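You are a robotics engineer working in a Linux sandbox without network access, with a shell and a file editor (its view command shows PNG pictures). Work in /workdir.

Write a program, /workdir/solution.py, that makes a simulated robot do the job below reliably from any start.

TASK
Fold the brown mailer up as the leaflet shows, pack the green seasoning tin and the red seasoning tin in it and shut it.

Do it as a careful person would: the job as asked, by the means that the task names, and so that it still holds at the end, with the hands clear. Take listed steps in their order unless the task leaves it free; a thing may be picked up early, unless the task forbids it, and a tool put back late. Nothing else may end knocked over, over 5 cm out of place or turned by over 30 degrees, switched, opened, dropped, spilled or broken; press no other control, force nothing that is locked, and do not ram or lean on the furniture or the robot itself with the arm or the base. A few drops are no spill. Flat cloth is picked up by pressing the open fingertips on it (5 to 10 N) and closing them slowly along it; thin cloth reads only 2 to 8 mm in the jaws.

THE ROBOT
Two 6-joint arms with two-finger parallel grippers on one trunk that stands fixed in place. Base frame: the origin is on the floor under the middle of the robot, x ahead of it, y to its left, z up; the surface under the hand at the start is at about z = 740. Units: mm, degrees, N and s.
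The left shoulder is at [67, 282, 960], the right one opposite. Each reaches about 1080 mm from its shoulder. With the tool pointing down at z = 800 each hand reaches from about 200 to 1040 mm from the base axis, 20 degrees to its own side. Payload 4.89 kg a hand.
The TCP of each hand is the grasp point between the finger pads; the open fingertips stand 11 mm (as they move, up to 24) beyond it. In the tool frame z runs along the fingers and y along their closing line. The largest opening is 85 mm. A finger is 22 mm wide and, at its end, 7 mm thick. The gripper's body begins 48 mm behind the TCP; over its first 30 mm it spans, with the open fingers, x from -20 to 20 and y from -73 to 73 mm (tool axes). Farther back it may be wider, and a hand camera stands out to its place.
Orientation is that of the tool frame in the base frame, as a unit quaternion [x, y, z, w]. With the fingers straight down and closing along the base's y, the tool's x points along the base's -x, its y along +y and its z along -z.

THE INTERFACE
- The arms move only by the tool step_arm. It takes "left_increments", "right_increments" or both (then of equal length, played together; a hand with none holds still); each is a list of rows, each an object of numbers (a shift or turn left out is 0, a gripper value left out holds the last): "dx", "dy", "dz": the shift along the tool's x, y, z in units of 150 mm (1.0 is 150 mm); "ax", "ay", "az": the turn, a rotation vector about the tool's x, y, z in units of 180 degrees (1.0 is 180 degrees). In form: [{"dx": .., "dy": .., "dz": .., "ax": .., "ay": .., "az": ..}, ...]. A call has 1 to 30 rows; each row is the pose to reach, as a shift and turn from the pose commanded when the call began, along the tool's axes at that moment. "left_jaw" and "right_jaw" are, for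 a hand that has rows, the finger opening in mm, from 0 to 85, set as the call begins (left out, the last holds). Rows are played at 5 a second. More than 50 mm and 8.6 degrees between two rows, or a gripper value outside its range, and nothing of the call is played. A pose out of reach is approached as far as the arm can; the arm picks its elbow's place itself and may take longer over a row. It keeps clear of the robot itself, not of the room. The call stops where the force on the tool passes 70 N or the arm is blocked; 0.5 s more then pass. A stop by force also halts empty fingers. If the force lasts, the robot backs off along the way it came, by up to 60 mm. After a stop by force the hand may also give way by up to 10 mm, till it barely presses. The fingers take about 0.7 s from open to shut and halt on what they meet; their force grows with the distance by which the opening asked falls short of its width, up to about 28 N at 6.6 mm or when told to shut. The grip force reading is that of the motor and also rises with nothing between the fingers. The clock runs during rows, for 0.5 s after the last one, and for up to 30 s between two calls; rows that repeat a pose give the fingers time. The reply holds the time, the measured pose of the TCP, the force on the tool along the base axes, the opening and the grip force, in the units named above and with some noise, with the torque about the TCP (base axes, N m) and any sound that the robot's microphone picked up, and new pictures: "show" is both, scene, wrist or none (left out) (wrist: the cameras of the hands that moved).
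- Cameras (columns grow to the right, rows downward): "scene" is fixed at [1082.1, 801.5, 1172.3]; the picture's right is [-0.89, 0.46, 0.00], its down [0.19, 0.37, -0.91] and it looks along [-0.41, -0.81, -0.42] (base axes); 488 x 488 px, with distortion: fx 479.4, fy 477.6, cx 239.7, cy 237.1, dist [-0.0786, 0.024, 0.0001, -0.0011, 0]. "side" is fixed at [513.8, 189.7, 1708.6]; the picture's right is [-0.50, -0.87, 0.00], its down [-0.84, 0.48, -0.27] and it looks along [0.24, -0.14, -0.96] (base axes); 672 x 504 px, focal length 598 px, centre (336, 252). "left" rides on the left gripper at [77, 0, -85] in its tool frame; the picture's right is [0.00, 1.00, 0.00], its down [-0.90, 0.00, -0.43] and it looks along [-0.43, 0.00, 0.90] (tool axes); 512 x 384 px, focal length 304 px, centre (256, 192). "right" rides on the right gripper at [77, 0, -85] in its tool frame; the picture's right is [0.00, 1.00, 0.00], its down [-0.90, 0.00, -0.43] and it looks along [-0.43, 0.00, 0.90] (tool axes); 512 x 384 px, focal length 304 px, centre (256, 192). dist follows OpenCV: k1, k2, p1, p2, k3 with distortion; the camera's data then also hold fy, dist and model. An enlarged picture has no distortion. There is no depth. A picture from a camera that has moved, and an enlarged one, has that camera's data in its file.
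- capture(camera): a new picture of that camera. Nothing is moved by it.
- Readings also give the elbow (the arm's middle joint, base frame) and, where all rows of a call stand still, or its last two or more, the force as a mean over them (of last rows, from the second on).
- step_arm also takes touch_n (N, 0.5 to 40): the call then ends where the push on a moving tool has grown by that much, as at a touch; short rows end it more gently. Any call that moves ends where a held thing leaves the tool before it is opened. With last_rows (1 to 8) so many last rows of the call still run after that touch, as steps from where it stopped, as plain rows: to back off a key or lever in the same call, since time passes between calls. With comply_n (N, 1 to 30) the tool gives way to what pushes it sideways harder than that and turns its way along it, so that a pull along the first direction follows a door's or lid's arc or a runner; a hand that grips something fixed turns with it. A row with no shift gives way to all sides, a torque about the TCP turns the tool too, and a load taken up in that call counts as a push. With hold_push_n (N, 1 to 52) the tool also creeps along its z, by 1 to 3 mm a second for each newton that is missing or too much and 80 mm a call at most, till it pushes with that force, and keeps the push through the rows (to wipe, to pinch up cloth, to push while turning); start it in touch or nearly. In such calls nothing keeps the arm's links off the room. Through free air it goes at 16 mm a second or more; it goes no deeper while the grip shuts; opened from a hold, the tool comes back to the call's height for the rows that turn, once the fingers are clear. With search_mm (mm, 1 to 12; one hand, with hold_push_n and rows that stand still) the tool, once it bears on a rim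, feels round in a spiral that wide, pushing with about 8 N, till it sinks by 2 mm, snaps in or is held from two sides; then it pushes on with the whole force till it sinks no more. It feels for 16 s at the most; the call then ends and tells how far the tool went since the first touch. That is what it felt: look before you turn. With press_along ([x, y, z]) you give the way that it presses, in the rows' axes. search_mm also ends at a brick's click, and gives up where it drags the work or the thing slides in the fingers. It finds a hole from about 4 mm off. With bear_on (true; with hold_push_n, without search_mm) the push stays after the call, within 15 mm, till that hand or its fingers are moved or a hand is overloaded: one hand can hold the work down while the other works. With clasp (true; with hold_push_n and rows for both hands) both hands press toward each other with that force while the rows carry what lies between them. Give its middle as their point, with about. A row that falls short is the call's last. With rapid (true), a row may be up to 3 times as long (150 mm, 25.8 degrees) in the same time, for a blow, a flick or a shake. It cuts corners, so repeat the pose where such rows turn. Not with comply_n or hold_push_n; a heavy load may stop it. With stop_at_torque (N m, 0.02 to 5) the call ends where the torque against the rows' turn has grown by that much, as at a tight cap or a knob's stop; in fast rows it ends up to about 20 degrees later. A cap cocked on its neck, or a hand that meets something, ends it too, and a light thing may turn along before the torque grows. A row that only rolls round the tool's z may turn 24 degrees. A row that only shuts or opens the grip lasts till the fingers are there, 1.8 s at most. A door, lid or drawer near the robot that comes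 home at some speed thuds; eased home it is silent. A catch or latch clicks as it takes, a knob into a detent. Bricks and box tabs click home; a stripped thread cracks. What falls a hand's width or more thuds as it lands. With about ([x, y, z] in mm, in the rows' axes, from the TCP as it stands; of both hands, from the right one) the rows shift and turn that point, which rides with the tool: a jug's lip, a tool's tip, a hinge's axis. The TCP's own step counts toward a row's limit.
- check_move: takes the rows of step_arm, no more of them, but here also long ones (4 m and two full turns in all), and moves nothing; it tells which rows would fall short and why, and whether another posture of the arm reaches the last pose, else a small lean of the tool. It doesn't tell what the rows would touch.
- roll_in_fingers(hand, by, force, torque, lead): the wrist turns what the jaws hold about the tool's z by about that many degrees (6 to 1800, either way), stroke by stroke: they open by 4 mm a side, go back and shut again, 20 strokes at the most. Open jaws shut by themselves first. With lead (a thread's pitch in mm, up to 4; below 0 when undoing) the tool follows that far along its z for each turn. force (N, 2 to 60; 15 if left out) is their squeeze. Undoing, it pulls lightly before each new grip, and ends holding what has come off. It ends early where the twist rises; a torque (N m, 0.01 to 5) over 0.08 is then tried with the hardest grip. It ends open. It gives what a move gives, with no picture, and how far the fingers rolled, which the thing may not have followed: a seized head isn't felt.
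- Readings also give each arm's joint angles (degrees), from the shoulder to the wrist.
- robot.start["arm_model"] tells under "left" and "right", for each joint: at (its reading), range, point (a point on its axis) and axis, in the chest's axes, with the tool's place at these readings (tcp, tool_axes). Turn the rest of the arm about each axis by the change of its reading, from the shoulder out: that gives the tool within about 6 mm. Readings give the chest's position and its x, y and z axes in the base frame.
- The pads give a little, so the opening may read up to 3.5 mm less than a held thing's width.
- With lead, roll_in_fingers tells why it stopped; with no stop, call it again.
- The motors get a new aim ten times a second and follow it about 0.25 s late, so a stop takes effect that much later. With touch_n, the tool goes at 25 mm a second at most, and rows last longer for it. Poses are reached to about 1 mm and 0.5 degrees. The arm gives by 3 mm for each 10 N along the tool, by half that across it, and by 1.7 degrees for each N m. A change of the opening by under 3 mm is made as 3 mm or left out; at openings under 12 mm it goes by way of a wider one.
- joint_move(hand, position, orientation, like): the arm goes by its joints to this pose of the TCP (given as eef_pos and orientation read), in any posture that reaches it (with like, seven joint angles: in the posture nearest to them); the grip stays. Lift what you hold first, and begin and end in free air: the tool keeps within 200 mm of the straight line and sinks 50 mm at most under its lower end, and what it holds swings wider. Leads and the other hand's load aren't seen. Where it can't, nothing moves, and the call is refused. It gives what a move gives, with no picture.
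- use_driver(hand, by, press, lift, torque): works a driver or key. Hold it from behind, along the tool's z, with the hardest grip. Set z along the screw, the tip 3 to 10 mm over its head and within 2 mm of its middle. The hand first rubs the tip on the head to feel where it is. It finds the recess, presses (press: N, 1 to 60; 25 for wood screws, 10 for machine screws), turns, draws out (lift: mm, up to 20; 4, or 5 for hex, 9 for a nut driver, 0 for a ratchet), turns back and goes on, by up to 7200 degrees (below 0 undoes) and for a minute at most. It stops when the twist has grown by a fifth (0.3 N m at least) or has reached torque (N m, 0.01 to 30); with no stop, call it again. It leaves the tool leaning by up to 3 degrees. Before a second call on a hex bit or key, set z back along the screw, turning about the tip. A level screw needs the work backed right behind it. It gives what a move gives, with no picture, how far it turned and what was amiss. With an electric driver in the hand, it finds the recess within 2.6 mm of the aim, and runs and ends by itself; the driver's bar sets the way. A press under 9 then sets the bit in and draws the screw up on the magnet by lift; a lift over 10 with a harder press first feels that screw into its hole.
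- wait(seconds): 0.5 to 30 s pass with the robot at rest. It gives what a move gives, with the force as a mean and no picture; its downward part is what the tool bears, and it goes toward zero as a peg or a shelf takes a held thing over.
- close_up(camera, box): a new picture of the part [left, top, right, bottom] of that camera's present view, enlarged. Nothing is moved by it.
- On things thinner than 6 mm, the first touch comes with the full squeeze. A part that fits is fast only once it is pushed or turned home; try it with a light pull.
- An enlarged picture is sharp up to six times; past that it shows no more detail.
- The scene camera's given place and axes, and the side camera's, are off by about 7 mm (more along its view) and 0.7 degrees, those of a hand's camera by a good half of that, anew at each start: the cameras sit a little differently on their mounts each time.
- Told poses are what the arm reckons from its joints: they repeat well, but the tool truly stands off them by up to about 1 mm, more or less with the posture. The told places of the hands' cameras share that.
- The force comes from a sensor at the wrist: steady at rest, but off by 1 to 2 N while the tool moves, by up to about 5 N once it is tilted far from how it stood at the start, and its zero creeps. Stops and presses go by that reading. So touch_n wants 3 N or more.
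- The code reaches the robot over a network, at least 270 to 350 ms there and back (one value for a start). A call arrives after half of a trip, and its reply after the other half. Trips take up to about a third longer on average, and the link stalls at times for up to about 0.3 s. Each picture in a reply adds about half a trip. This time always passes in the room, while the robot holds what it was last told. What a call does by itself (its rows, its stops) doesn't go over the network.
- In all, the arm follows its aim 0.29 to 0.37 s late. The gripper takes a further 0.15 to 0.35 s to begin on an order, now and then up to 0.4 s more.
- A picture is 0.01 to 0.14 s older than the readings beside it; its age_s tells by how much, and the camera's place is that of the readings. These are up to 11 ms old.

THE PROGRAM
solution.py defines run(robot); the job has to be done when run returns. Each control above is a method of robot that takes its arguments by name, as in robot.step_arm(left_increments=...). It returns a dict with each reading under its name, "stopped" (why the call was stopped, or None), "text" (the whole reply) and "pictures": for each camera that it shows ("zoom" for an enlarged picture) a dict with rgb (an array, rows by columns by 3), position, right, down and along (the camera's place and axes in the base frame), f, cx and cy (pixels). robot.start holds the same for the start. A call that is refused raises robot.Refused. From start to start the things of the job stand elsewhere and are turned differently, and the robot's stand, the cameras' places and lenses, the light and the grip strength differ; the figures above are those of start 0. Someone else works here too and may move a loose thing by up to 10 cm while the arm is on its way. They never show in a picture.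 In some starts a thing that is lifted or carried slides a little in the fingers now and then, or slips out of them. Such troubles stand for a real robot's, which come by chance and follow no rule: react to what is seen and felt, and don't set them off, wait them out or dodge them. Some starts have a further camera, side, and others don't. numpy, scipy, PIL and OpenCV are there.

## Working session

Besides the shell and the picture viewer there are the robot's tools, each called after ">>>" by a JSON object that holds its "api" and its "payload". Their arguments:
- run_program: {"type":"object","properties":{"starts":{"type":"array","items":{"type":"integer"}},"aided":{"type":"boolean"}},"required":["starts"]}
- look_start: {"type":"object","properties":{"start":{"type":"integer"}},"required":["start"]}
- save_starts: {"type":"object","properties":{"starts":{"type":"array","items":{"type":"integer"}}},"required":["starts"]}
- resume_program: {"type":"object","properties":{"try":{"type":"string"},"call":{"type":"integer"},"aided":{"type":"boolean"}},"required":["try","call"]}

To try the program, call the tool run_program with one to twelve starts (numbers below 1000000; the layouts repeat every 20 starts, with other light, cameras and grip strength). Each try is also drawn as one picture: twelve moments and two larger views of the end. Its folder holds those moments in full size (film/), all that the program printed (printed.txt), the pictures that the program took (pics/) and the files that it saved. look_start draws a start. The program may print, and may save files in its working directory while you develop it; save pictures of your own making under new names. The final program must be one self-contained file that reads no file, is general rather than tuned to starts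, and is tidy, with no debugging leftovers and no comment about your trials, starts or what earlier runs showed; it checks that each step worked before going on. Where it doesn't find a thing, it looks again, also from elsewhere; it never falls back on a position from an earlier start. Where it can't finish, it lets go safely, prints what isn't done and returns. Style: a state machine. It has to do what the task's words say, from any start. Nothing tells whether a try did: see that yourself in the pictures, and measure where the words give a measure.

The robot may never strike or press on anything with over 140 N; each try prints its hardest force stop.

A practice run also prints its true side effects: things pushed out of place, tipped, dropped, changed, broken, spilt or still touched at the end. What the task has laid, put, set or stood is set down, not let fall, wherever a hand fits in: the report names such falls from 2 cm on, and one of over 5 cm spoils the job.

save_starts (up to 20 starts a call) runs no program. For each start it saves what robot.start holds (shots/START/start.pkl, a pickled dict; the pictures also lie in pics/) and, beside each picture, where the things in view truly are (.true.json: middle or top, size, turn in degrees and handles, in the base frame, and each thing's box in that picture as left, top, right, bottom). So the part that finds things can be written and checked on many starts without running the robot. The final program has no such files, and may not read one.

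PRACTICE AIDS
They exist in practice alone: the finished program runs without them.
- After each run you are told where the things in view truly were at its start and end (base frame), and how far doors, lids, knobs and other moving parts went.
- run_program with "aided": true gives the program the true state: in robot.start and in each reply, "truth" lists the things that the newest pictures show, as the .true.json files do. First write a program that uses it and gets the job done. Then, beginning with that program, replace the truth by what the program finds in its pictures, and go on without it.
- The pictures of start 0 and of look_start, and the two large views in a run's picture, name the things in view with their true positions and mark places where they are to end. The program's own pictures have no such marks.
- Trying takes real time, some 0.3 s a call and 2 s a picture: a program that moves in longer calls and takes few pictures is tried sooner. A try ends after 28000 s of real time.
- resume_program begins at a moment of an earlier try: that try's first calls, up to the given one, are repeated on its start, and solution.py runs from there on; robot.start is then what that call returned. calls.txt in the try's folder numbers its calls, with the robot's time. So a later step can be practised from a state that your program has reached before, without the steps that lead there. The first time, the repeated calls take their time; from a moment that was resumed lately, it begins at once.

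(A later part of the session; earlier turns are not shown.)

```bash
cd /workdir && ls && cat mk.py && cat dev/aid.py dev/truth_eyes.py dev/trace.py
```

```text
dev
mk.py
mk.sh
pics
runs
shots
solution.py
src
start0
tmp
tools_montage.py
v.py
#!/usr/bin/env python3
"""mk.py final | mk.py [truth] [last=N] [tries=N] [resume=RUN:CALL] [extra dev files]"""
import sys,glob,pickle
a=sys.argv[1:]; o=dict(x.split('=') for x in a if '=' in x)
s=''.join(open(f).read() for f in sorted(glob.glob('/workdir/src/*.py')))
if 'final' not in a:
    r=None
    if 'resume' in o:
        run,c=o['resume'].split(':'); S=pickle.load(open(glob.glob('/workdir/runs/'+run+'*')[0]+'/saved.pkl','rb')); r=S[int(c)]
    s+='\nRESUME=%r\nLAST=%s\nTRIES=%s\n'%(r,o.get('last',99),o.get('tries',4))+open('/workdir/dev/aid.py').read()
    if 'truth' in a: s+=open('/workdir/dev/truth_eyes.py').read()
    for f in a:
        if '=' not in f and f!='truth': s+=open('/workdir/dev/'+f+'.py').read()
open('/workdir/solution.py','w').write(s); exec(compile(s,'solution.py','exec'),{}); print(len(s.splitlines()),'lines')

# ================= dev: truth eyes and logging
import pickle, time, os
np.set_printoptions(precision=1, suppress=True, linewidth=200)
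TRUTH, LOG, CALLS, T0 = {}, [], [0], time.time()
FULL = {n: 'brown mailer ' + ({'front': 'front wall', 'back': 'back wall', 'lid': 'lid', 'tuck': 'tuck flap'}.get(n) or ('left ', 'right ')[n[1] > 0] + {'outer': 'outer wall', 'top': 'wall top', 'inner': 'inner wall', 'wing': 'lid wing'}.get(n[0], n[0])) for n in PANELS if n != 'floor'}
def absorb(reply):
    if 'truth' in reply:
        TRUTH['fresh'] = reply['truth']
        for t in reply['truth']: TRUTH[t['name']] = t
def true_box(): t = TRUTH['brown mailer']; return lying((*t['centre'][:2], t['yaw']))
def true_folds(): return {n: TRUTH[f]['now'] for n, f in FULL.items() if f in TRUTH}
def short(folds): return ' '.join('%s=%.0f' % (n[:2] if isinstance(n, str) else ''.join(w[0] for w in n[0].split()) + '+-'[n[1] < 0], v) for n, v in folds.items() if abs(v) > 1.5)
_call = Rig.call
def call(self, control, **a):
    r = _call(self, control, **a); CALLS[0] += 1; absorb(r)
    if r.get('stopped') and 'touch_n' not in a and 'left the tool' not in r['stopped'] or 'out of reach' in r['text']: print('  !!', CALLS[0], r.get('stopped') or 'out of reach')
    return r
Rig.call = call
_capture = Eyes.capture
def capture(self, hand):
    p = _capture(self, hand)
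    p.entry = dict(call=CALLS[0], hand=hand, pic=self.rig.readings['pictures'][hand], pose=p.tcp, balls=[self.rig.balls(h) for h in HANDS], grey=self.grey[hand], truth=TRUTH.get('fresh'), what='survey')
    LOG.append(p.entry); return p
Eyes.capture = capture
def dump(job):
    for e in LOG:
        if e['pic']['rgb'].ndim == 3: e['pic'] = dict(e['pic'], rgb=cv2.imencode('.png', e['pic']['rgb'])[1].ravel())
    pickle.dump(LOG, open('log.pkl', 'wb'))
KEEP = ('table', 'box', 'board', 'home', 'parking', 'stations', 'folds', 'locked', 'tins', 'packed', 'holding')
SAVED = {}
def run(robot):
    absorb(robot.start); job = Job(robot); first = 0
    if RESUME:
        first, d = pickle.loads(RESUME)
        for k in KEEP: setattr(job, k, d[k])
        job.eyes.__dict__.update(d['eyes']); job.planner = Planner(job.rig.arms, job.table, d['leaflet']); job.planner.leaflet = d['leaflet']; job.rig.aim = d['aim']; CALLS[0] = d['calls']; TRUTH.update(d['truth'])
        if job.holding: job.rig.busy.add(job.holding[1])
    def wrapped(k, action):
        def go():
            if k: SAVED[CALLS[0]] = pickle.dumps((k, dict({n: getattr(job, n) for n in KEEP}, eyes={n: v for n, v in job.eyes.__dict__.items() if n != 'rig'}, leaflet=job.planner.leaflet, aim=job.rig.aim, calls=CALLS[0], truth=TRUTH)))
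            start = CALLS[0]
            try: action()
            finally:
                if k == 0 and job.stations:
                    print('  park', job.parking, ' '.join('%s%s%s%d' % ('' if i and (v[0] == list(job.stations.values())[::-1][i - 1][0]).all() else '(%d,%d,%d)' % tuple(v[0]), v[1][0], '+-'[v[2] < 0], v[3]) for i, v in enumerate(list(job.stations.values())[::-1])))
                if job.box is not None: print('  #%d-%d %ds' % (start, CALLS[0], time.time() - T0), spot_of(job.box).round(), short(job.folds))
                pickle.dump(SAVED, open('saved.pkl', 'wb'))
        return go
    job.states = [(n, wrapped(k, a)) for k, (n, a) in enumerate(job.states)][first:LAST]
    job.TRIES = TRIES
    if LAST < 99 or TRIES < 4: job.give_up = lambda state: print('NOT DONE'); job.clear_hands = lambda: None
    try: job.run()
    finally: dump(job)
_planner = Planner.__init__
def planner(self, arms, table, leaflet): _planner(self, arms, table, leaflet); self.leaflet = leaflet
Planner.__init__ = planner
def mailer(self, picture, box, folds, loose):
    picture.entry.update(what='mailer', box=box, folds=dict(folds), loose=list(loose))
    names = [t['name'] for t in TRUTH['fresh']]
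    if 'brown mailer' not in names or any(FULL[n] not in names for n in loose): self.rig.call('capture', camera='side' if 'side' in SIDE_CAMS else 'scene')
    picture.entry.update(true_box=true_box(), true_folds=true_folds())
    return true_box(), {**folds, **true_folds()}
def board(self, picture, spot):
    picture.entry.update(what='board', spot=spot)
    if 'prep board' not in [t['name'] for t in TRUTH['fresh']]: self.rig.call('capture', camera='side' if 'side' in SIDE_CAMS else 'scene')
    t = TRUTH['prep board']; picture.entry.update(true=t); return vec(*t['centre'][:2], spot[2] + wrap(2 * (t['yaw'] - spot[2])) / 2)
def tin(self, picture, colour, pose, board):
    picture.entry.update(what='tin', colour=colour, tin=pose, board=board)
    spot, _ = seek_tin(Chart([picture], TABLE + 25, pose[:3, 3], 200, 2), colour)
    t = min([t for t in TRUTH['fresh'] if t['name'] == 'seasoning tin'], key=lambda t: np.linalg.norm(t['centre'][:2] - spot[:2]))
    picture.entry.update(true=t); yaw = spot_of(pose)[2]
    return lying((*t['centre'][:2], yaw + wrap(2 * (t['yaw'] + 90 - yaw)) / 2), t['foot_top_z'][0])
def held_tin(self, picture, colour, grip):
    picture.entry.update(what='held', colour=colour); return grip
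Eyes.mailer, Eyes.board, Eyes.tin, Eyes.held_tin = mailer, board, tin, held_tin
SIDE_CAMS = []
_eyes = Eyes.__init__
def eyes(self, rig):
    SIDE_CAMS.extend(rig.readings['pictures']); _eyes(self, rig)
Eyes.__init__ = eyes
_call2 = Rig.call
JOB = []
_init = Job.__init__
def init(self, robot):
    _init(self, robot); JOB.append(self); absorb(robot.capture(camera='side'))
Job.__init__ = init
def call2(self, control, **a):
    r = _call2(self, control, **a)
    if control != 'capture' and JOB:
        hand = 'left' if 'left_increments' in a else 'right'; B = true_box(); F = true_folds(); tabs = ''
        for s in SIDES:
            if F.get(('outer', s), 0) > 60 and s not in JOB[0].locked:
                p = place(panel_poses(F)['inner', s], (s * 227.2, 0, 1.5)); tabs += ' tab %.1f %.1f' % (abs(p[0]), p[2])
        keys = {k: v for k, v in F.items() if WATCH(k)}
        print('   ', CALLS[0], hand[0], (B[:3, :3].T @ self.force(hand)).round(), 'w%.1f' % self.opening(hand), place(inverse(B) @ self.pose(hand), (0, 0, tip_reach(self.opening(hand)))).round(), short(keys) + tabs, spot_of(B).round(), [l for l in r['text'].splitlines() if l.startswith('heard')] or '')
    return r
Rig.call = call2
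WATCH = lambda k: True
```

```bash
cd /workdir && wc -l src/*.py
```

```text
  124 src/a_geom.py
  289 src/b_arm.py
   84 src/c_mailer.py
  169 src/d_eyes.py
  168 src/e_ways.py
  217 src/f_plan.py
  106 src/g_look.py
  529 src/h_job.py
 1686 total
```

```bash
cd /workdir && cat src/a_geom.py src/b_arm.py src/c_mailer.py
```

```text
"""Fold a roll-end mailer from its flat blank, pack two tins in it and shut it.

Lengths are in mm, angles in degrees, forces in N, and poses are 4 x 4 matrices.
"""
import itertools

import cv2
import numpy as np
from scipy import ndimage
from scipy.spatial.transform import Rotation

X, Y, Z = np.eye(3)
HANDS = ("left", "right")
SIDES = (1, -1)
TABLE = 740.0


class Trouble(Exception):
    """A step did not work out."""


# ---------------------------------------------------------------- geometry

def vec(*values):
    return np.array(values, float)


def unit(v):
    return np.asarray(v, float) / np.linalg.norm(v)


def sin(degrees):
    return np.sin(np.radians(degrees))


def cos(degrees):
    return np.cos(np.radians(degrees))


def wrap(degrees):
    return (degrees + 180.0) % 360.0 - 180.0


def other(hand):
    return "right" if hand == "left" else "left"


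def shift(*offset):
    """A pose that only shifts."""
    pose = np.eye(4)
    pose[:3, 3] = offset if len(offset) == 3 else offset[0]
    return pose


def turn(axis, degrees, point=(0.0, 0.0, 0.0)):
    """A pose that turns about an axis through a point."""
    x, y, z = unit(axis)
    cross = np.array([[0, -z, y], [z, 0, -x], [-y, x, 0]])
    pose = np.eye(4)
    pose[:3, :3] += sin(degrees) * cross + (1 - cos(degrees)) * cross @ cross
    pose[:3, 3] = np.asarray(point, float) - pose[:3, :3] @ point
    return pose


def lying(spots, height=TABLE):
    """The pose, or poses, of a thing that lies at (x, y, yaw)."""
    spots = np.asarray(spots, float)
    poses = np.zeros(spots.shape[:-1] + (4, 4)) + shift(0, 0, height)
    c, s = cos(spots[..., 2]), sin(spots[..., 2])
    poses[..., 0, 0], poses[..., 0, 1], poses[..., 1, 0], poses[..., 1, 1] = c, -s, s, c
    poses[..., :2, 3] = spots[..., :2]
    return poses


def spot_of(pose):
    return vec(pose[0, 3], pose[1, 3], np.degrees(np.arctan2(pose[1, 0], pose[0, 0])))


def gap(a, b):
    """The distance and the angle between two poses."""
    spin = np.clip((np.trace(a[:3, :3].T @ b[:3, :3]) - 1) / 2, -1, 1)
    return np.linalg.norm(a[:3, 3] - b[:3, 3]), np.degrees(np.arccos(spin))


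def place(pose, points):
    """Points of a frame, seen from outside. With several poses, one set of points for each."""
    origin = pose[..., :3, 3] if pose.ndim == 2 else pose[..., None, :3, 3]
    return np.asarray(points, float) @ np.swapaxes(pose[..., :3, :3], -1, -2) + origin


def inverse(pose):
    return np.linalg.inv(pose)


def between(a, b, step, angle):
    """Poses that lead evenly from a to b (without a), at most step and angle apart."""
    spin = Rotation.from_matrix(a[:3, :3].T @ b[:3, :3]).as_rotvec()
    span = b[:3, 3] - a[:3, 3]
    count = int(np.ceil(max(np.linalg.norm(span) / step, np.degrees(np.linalg.norm(spin)) / angle, 0.5)))
    poses = []
    for part in np.arange(1, count + 1) / count:
        pose = shift(a[:3, 3] + span * part)
        pose[:3, :3] = a[:3, :3] @ Rotation.from_rotvec(spin * part).as_matrix()
        poses.append(pose)
    return poses


def block(pose, low, high):
    """An obstacle: the box between two corners in a frame."""
    low, high = np.asarray(low, float), np.asarray(high, float)
    return inverse(pose @ shift((low + high) / 2)), abs(high - low) / 2


def distance(points, blocks):
    """How far each point is from the nearest block."""
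    nearest = np.full(points.shape[:-1], 1e6, np.float32)
    flat = points.reshape(-1, 3).astype(np.float32)
    for back, half in blocks:
        over = np.abs(flat @ back[:3, :3].T.astype(np.float32) + back[:3, 3].astype(np.float32))
        over = np.maximum(over - half.astype(np.float32), 0)
        nearest = np.minimum(nearest, np.einsum("ij,ij->i", over, over).reshape(nearest.shape))
    return np.sqrt(nearest)


# ---------------------------------------------------------------- arms and hands

TRUNK = block(np.eye(4), (-150, -560, 0), (150, 560, 920))


def tip_reach(opening):
    """How far the fingertips stand beyond the TCP at this opening."""
    return 24.2 - 57.0 * (0.9949 - np.sqrt(1 - (opening / 114.0 - 0.101) ** 2))


def tool(point, along, camera, opening=0.0, x=0.0, y=0.0):
    """The TCP pose that puts the spot (x, y) of the fingertips' plane at a point.

    The fingers run in the direction `along`, and the hand's camera lies on the side of `camera`.
    """
    along = unit(along)
    closing = unit(np.cross(along, camera))
    pose = np.eye(4)
    pose[:3, :3] = np.column_stack([np.cross(closing, along), closing, along])
    pose[:3, 3] = np.asarray(point, float) - pose[:3, :3] @ vec(x, y, tip_reach(opening))
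    return pose


def hand_balls(opening):
    """Balls (x, y, z, radius) that make up a hand, in its tool frame."""
    tip, half = tip_reach(opening), opening / 2
    pairs = [(0, half + 4, tip - 11, 12), (0, half + 7, tip - 30, 13), (0, half + 21, tip - 51, 15),
             (0, half / 2 + 6, tip - 60, 20), (0, 46 + opening / 7, -60, 18), (0, 16, -74, 28),
             (-40, 10, -99, 24), (80, 10, -96, 25)]
    singles = [(52, 0, -108, 16), (0, 0, -120, 45), (0, 0, -165, 45), (0, 0, -205, 45)]
    return np.array([(x, side * y, z, r) for x, y, z, r in pairs for side in (-1, 1)] + singles, float)


class Arm:
    """Kinematics of one arm in its elbow-up posture."""

    LINK_BALLS = [(0, 0.0, 70), (0, 0.25, 55), (0, 0.5, 55), (0, 0.75, 55), (1, 0.0, 70), (2, 0.0, 62), (2, 0.25, 45),
                  (2, 0.5, 45), (2, 0.75, 45), (3, 0.0, 60), (4, 0.0, 60), (4, 1.0, 60)]

    def __init__(self, start, hand):
        model = start["arm_model"][hand]
        points = np.array(model["point"]) + start["chest position"]
        normal = vec(*model["axis"][1])
        self.side = 1.0 if hand == "left" else -1.0
        self.base = points[0]
        self.limits = np.delete(np.array(model["range"]), 2, axis=0)
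        in_plane = points - np.outer((points - self.base) @ normal, normal)
        self.upper = np.linalg.norm(in_plane[3] - in_plane[1])
        self.fore = np.linalg.norm(in_plane[4] - in_plane[3])
        self.offset = (points[6] - self.base) @ normal
        tcp = vec(*model["tcp"]) + start["chest position"]
        along = np.cross(normal, model["axis"][5]) * self.side
        self.length = (tcp - points[5]) @ along
        self.wrist = (tcp - points[5]) @ vec(*model["axis"][5]) * self.side

    def solve(self, poses):
        """Joint angles (n x 6) for TCP poses, and the room left to the arm's limits (about mm)."""
        poses = np.asarray(poses).reshape(-1, 4, 4)
        along, x_axis = poses[:, :3, 2], poses[:, :3, 0]
        centre = poses[:, :3, 3] - self.length * along - self.base
        radius = np.maximum(np.hypot(centre[:, 0], centre[:, 1]), abs(self.offset) + 1e-6)
        heading = np.arctan2(centre[:, 1], centre[:, 0]) - np.arcsin(self.offset / radius)
        out = np.stack([np.cos(heading), np.sin(heading), 0 * heading], 1)
        normal = np.cross(Z, out)
        link = np.cross(along, normal)
        link /= np.linalg.norm(link, axis=1, keepdims=True) + 1e-9
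        wrist = centre - self.wrist * link
        r, h = (wrist * out).sum(1), wrist[:, 2]
        span = np.hypot(r, h)
        bend = np.arccos(np.clip((span ** 2 - self.upper ** 2 - self.fore ** 2) / (2 * self.upper * self.fore), -1, 1))
        lean = np.arctan2(r, h) - np.arctan2(self.fore * np.sin(bend), self.upper + self.fore * np.cos(bend))
        pitch = np.arctan2(link[:, 2], (link * out).sum(1))
        swing = np.arccos(np.clip(-self.side * (along * normal).sum(1), -1, 1))
        roll = self.side * np.arctan2((np.cross(link, x_axis) * along).sum(1), -(link * x_axis).sum(1))
        joints = np.degrees(np.stack([-self.side * heading, lean, bend, lean + bend + pitch, swing, roll], 1))
        slack = np.minimum(joints - self.limits[:, 0], self.limits[:, 1] - joints)
        slack[:, 2] = self.limits[2, 1] - joints[:, 2]
        slack[:, 4] = 75.0 - abs(joints[:, 4] - 90.0)
        near = np.minimum(radius - 260.0, centre[:, 0] - 150.0)
        return joints, np.min([2.5 * slack.min(1), self.upper + self.fore - span, near], axis=0)

    def frames(self, joints):
        """TCP poses (n x 4 x 4) and the ends of the links (n x 6 x 3) for joint angles."""
        heading, lean, bend, pitch, swing, roll = np.asarray(joints).reshape(-1, 6).T[:, :, None]
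        out = cos(heading) * X - self.side * sin(heading) * Y
        normal = np.cross(Z, out)
        elbow = self.upper * (sin(lean) * out + cos(lean) * Z)
        fore = elbow + self.fore * (sin(lean + bend) * out + cos(lean + bend) * Z)
        link = cos(pitch - lean - bend) * out + sin(pitch - lean - bend) * Z
        aside = self.offset * normal
        centre = fore + aside + self.wrist * link
        along = sin(swing) * np.cross(normal, link) - self.side * cos(swing) * normal
        x_axis = self.side * sin(roll) * np.cross(along, link) - cos(roll) * link
        poses = np.zeros((len(out), 4, 4)) + np.eye(4)
        poses[:, :3] = np.stack([x_axis, np.cross(along, x_axis), along, self.base + centre + self.length * along], 2)
        return poses, np.stack([aside, elbow + aside, elbow, fore, fore + aside, centre], 1) + self.base

    def balls(self, joints, hand):
        """Centres (n x k x 3) and radii (k) of the balls of the hand and then of the arm."""
        poses, ends = self.frames(joints)
        links = np.stack([ends[:, k] * (1 - part) + ends[:, k + 1] * part for k, part, _ in self.LINK_BALLS], 1)
        return np.concatenate([place(poses, hand[:, :3]), links], 1), np.r_[hand[:, 3], [b[2] for b in self.LINK_BALLS]]


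def apart(centres, radii, others, their_radii):
    """The clearance between two sets of balls, for each of the first set's n places."""
    squares = (centres ** 2).sum(-1)[..., None] + (others ** 2).sum(-1)[..., None, :]
    squares = squares - 2 * centres @ np.swapaxes(others, -1, -2)
    return (np.sqrt(np.maximum(squares, 0)) - radii[:, None] - their_radii).min((-1, -2))


class Rig:
    """The two hands: their moves, their readings and their cameras."""

    MARGIN = 28.0

    def __init__(self, robot):
        self.robot = robot
        self.readings = dict(robot.start)
        self.arms = {hand: Arm(robot.start, hand) for hand in HANDS}
        self.aim = {hand: self.pose(hand) for hand in HANDS}
        self.load = {hand: np.zeros((0, 4)) for hand in HANDS}
        self.random = np.random.default_rng(0)
        self.busy = set()
        self.clicks = 0

    def call(self, control, **arguments):
        try:
            reply = getattr(self.robot, control)(**arguments)
        except self.robot.Refused as refusal:
            raise Trouble(f"the robot refused a move ({refusal})")
        self.readings.update(reply)
        self.clicks += sum(line.count("click") for line in reply["text"].splitlines() if line.startswith("heard"))
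        return reply

    def pose(self, hand):
        pose = shift(self.readings[hand + "_eef_pos"])
        pose[:3, :3] = Rotation.from_quat(self.readings[hand + "_orientation"]).as_matrix()
        return pose

    def force(self, hand):
        return vec(*self.readings[hand + "_contact_force"])

    def opening(self, hand):
        return float(np.clip(self.readings[hand + "_grip_width"], 0, 85))

    def joints(self, hand):
        return np.delete(self.readings[hand + "_joint angles"], 2)

    def balls(self, hand):
        """The balls of an arm as it stands."""
        centres, radii = self.arms[hand].balls(self.joints(hand), hand_balls(self.opening(hand)))
        return centres[0], radii

    def wait(self, seconds):
        self.call("wait", seconds=seconds)

    def move(self, hand, poses, step=40.0, angle=8.0, jaw=None, **options):
        """Lead the TCP through poses. Returns why it stopped short, or None."""
        rows = []
        for pose in np.asarray(poses).reshape(-1, 4, 4):
            rows += between(rows[-1] if rows else self.aim[hand], pose, step, angle)
        if jaw is not None:
            options[hand + "_jaw"] = float(jaw)
        for _ in range(len(rows) // 30 + 6):
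            part, increments = rows[:30], []
            for change in inverse(self.aim[hand]) @ np.array(part):
                amounts = np.r_[change[:3, 3] / 150, Rotation.from_matrix(change[:3, :3]).as_rotvec() / np.pi]
                increments.append(dict(zip(("dx", "dy", "dz", "ax", "ay", "az"), amounts.tolist())))
            reply = self.call("step_arm", **{hand + "_increments": increments}, **options)
            stop = reply["stopped"] or ("out of reach" if "out of reach" in reply["text"] else None)
            self.aim[hand] = self.pose(hand) if stop or "hold_push_n" in options else part[-1]
            if stop and "left the tool" in stop and not len(self.load[hand]):
                rows = rows[int(np.argmin([sum(gap(self.aim[hand], row)) for row in part])):]
                rows = between(self.aim[hand], rows[0], step, angle) + rows[1:]
                continue
            rows = rows[30:]
            if stop or not rows:
                return stop
        return stop

    def go(self, hand, poses, **options):
        """A move that has to arrive."""
        stop = self.move(hand, poses, **options)
        if stop:
            raise Trouble(f"the {hand} hand was stopped: {stop}")

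    def go_by(self, hand, offset, **options):
        self.go(hand, shift(offset) @ self.aim[hand], **options)

    def jaw(self, hand, opening, rows=5):
        self.move(hand, [self.aim[hand]] * rows, jaw=opening)

    def touch(self, hand, depth, force=3.5):
        """Feel downward. Tells whether something was met."""
        return self.move(hand, shift(-depth * Z) @ self.aim[hand], step=1.5, touch_n=force) is not None

    def push(self, hand, poses, force, direction, **options):
        """Lead the TCP through poses while it keeps pushing in a direction."""
        along = (self.aim[hand][:3, :3].T @ direction).tolist()
        return self.move(hand, poses, hold_push_n=force, press_along=along, **options)

    def bear(self, hand, force):
        """Press down, and keep pressing while the other hand works."""
        for _ in range(3):
            self.push(hand, [self.aim[hand]] * 8, force, -Z, bear_on=True)
            if self.force(hand)[2] > 0.7 * force:
                return
        raise Trouble(f"the {hand} hand finds nothing to press on")

    def unload(self, hand):
        """Take a downward push off, and find out where the freed hand is aimed."""
        for _ in range(6):
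            if self.force(hand)[2] < 4:
                break
            self.move(hand, [shift(np.clip(self.force(hand)[2] / 3, 2, 10) * Z) @ self.aim[hand]] * 2)
        self.aim[hand] = self.pose(hand)

    def clearance(self, hand, joints, opening, blocks, others=None):
        """How far the arm keeps from the table, the blocks and the other arm at these joint angles."""
        shape = np.vstack([hand_balls(opening), self.load[hand]])
        centres, radii = self.arms[hand].balls(joints, shape)
        free = np.minimum(distance(centres, blocks), centres[..., 2] - TABLE) - radii
        trunk = distance(centres[:, :len(shape)], [TRUNK]) - shape[:, 3]
        others = self.balls(other(hand)) if others is None else others
        return np.min([free.min(1), trunk.min(1), apart(centres, radii, *others) - 15], axis=0)

    def balls_at(self, hand, poses):
        """The balls of an arm at all of these poses together."""
        centres, radii = self.arms[hand].balls(self.arms[hand].solve(poses)[0], hand_balls(50))
        return centres.reshape(-1, 3), np.tile(radii, len(centres))

    def rest(self, hand, blocks):
        """Take an arm out of the other one's way."""
        side = self.arms[hand].side
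        self.transfer(hand, tool((390, 430 * side, 1100), -Z, -X, 85), blocks, polite=False)

    def route(self, hand, goal, opening, blocks):
        """The shortest of many ways by two stops that keeps clear: its lack of room, and four sets of joint angles."""
        arm, count = self.arms[hand], 400
        ends = np.array([self.aim[hand], goal])
        joints, room = arm.solve(ends)
        if room[1] < 0:
            raise Trouble(f"a pose is out of the {hand} arm's reach")
        amount = self.random.uniform(0, 1, (count, 1, 1)) ** 0.7
        amount[0] = 0
        stops = np.tile(ends, (count, 1, 1, 1))
        stops[..., :3, 3] += amount * (self.random.normal(0, 1, (count, 2, 3)) * (70, 70, 20)
                                       + self.random.uniform(0, 380, (count, 2, 1)) * Z
                                       - self.random.uniform(-30, 130, (count, 2, 1)) * ends[:, :3, 2])
        middle, room = arm.solve(stops)
        ways = np.concatenate([np.tile(joints[0], (count, 1, 1)), middle.reshape(-1, 2, 6),
                               np.tile(joints[1], (count, 1, 1))], 1)
        ways = ways[(room.reshape(-1, 2).min(1) > 5) | (amount.ravel() == 0)]
        ways = ways[np.argsort(np.linalg.norm(np.diff(ways, axis=1)[..., :3], axis=2).sum(1))]
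        given = self.clearance(hand, joints, opening, blocks)
        parts = np.linspace(0, 1, 15)[1:, None]
        best = (-np.inf, None)
        for batch in np.array_split(ways, max(1, len(ways) // 16)):
            dense = (batch[:, :-1, None] * (1 - parts) + batch[:, 1:, None] * parts).reshape(-1, 6)
            off = np.linalg.norm(arm.frames(dense)[0][:, None, :3, 3] - ends[:, :3, 3], axis=2)
            wanted = np.minimum(self.MARGIN, (given - 2 + 0.25 * off).min(1))
            spare = (self.clearance(hand, dense, opening, blocks) - wanted).reshape(len(batch), -1).min(1)
            if spare.max() >= 0:
                return 0.0, batch[np.argmax(spare >= 0)]
            best = max(best, (spare.max(), batch[spare.argmax()]), key=lambda entry: entry[0])
        return best

    def transfer(self, hand, goal, blocks, jaw=None, step=45.0, polite=True):
        """Go to a pose through free air; the other arm gives way unless it is busy."""
        opening = max(self.opening(hand), jaw or 0)
        spare, way = self.route(hand, goal, opening, blocks)
        centres, radii = self.arms[hand].balls(way[-1], hand_balls(opening))
        crowded = apart(centres, radii, *self.balls(other(hand)))[0] < 35
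        if polite and other(hand) not in self.busy and (crowded or spare < 0):
            self.rest(other(hand), blocks)
            spare, way = self.route(hand, goal, opening, blocks)
        if spare < -20:
            raise Trouble(f"the {hand} hand finds no clear way")
        poses = []
        for a, b in zip(way[:-1], way[1:]):
            count = int(np.ceil(max(abs(b - a)[:3].max() / 4, abs(b - a).max() / 6)))
            poses += list(self.arms[hand].frames(np.linspace(a, b, count + 1))[0][1:])
        self.go(hand, poses[:-1] + [goal, goal], step=step, jaw=jaw)
        if gap(self.pose(hand), goal)[0] > 1.0:
            self.aim[hand] = self.pose(hand)
            self.go(hand, [goal, goal])



# ---------------------------------------------------------------- the things

CARD = 3.0
TIN = vec(54, 94, 18)
BOARD = vec(120, 190, 7)
TABLE_DEPTH = 770.0


def mirrored(half):
    """A symmetric outline from its right half."""
    return half + [(-x, y) for x, y in reversed(half)]


def rounded(width, length, radius):
    """The outline of a rectangle with round corners."""
    return [(np.sign(cos(a + 45)) * (width / 2 - radius) + radius * cos(a + b),
             np.sign(sin(a + 45)) * (length / 2 - radius) + radius * sin(a + b))
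            for a in (0, 90, 180, 270) for b in (0, 30, 60, 90)]


def blank_panels():
    """name: (parent, a point on the crease, the way out from it, outline), as the blank lies flat.

    The mailer's frame has x to the right, y towards the lid and its origin on the table under the floor's middle.
    Side 1 is the right one and side -1 the left one.
    """
    panels = {
        "floor": (None, (0, 0), Y, mirrored([(93.3, -54), (93.3, 54)])),
        "front": ("floor", (0, -54), -Y, mirrored([(0.1, -107), (7, -110), (10, -117), (90, -117), (90, -54)])),
        "back": ("floor", (0, 54), Y, mirrored([(90, 54), (90, 117)])),
        "lid": ("back", (0, 117), Y, mirrored([(82.3, 117), (82.3, 221.5)])),
        "tuck": ("lid", (0, 221.5), Y, mirrored([(77, 221.5), (77, 257.5), (74.3, 267.5), (67, 274.8), (57, 277.5)])),
    }
    ear = [(90, 57), (135, 57), (139.5, 61), (139.5, 98.5), (115, 113), (90, 115)]
    inner = [(163.2, 51.3), (223.5, 48.5), (223.5, 38), (226, 37), (226, 20), (223.5, 19)]
    wing = [(82.3, 118.5), (94.3, 122), (104.3, 128.3), (114.3, 137), (124.3, 149), (135.4, 162), (135.4, 195),
            (82.3, 213.5)]
    for side in (-1, 1):
        for name, parent, crease, outline in (
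                ("front ear", "front", 90, [(x, -y) for x, y in ear]),
                ("back ear", "back", 90, ear),
                ("outer", "floor", 93.3, [(93.3, 55.5), (156.3, 55.5), (156.3, -55.5), (93.3, -55.5)]),
                ("top", ("outer", side), 156.3, [(156.3, 51.3), (163.2, 51.3), (163.2, -51.3), (156.3, -51.3)]),
                ("inner", ("top", side), 163.2, inner + [(x, -y) for x, y in reversed(inner)]),
                ("wing", "lid", 82.3, wing)):
            panels[name, side] = (parent, (side * crease, 0), side * X, [(side * x, y) for x, y in outline])
    return panels


PANELS = blank_panels()


def panel_poses(folds):
    """Where each panel has gone from its flat place, for these fold angles."""
    poses = {}
    for name, (parent, crease, out, _) in PANELS.items():
        fold = turn(np.cross(out, Z), folds.get(name, 0.0), (*crease, CARD / 2))
        poses[name] = poses[parent] @ fold if parent else np.eye(4)
    return poses


def panel_blocks(pose, folds):
    """The mailer as obstacles."""
    return [block(pose @ panel, (*np.min(PANELS[name][3], 0), 0), (*np.max(PANELS[name][3], 0), CARD))
            for name, panel in panel_poses(folds).items()]


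def inland(table, points):
    """How far points lie inside the table's edges.

    The table's frame has its origin at the front right corner, x along the front edge and y towards the wall.
    """
    local = place(inverse(table), points)
    return np.minimum(np.minimum(-local[..., 0], local[..., 1]), TABLE_DEPTH - local[..., 1])


def room_blocks(table, leaflet):
    """The wall, its shelf and the leaflet as obstacles."""
    return [block(table, (-2000, TABLE_DEPTH, -700), (800, TABLE_DEPTH + 300, 1500)),
            block(table, (-2000, TABLE_DEPTH - 260, 530), (100, TABLE_DEPTH, 1000)),
            block(leaflet @ turn(X, -27), (-210, 0, 0), (210, 20, 297)),
            block(leaflet, (-210, 50, 0), (210, 195, 110))]
```

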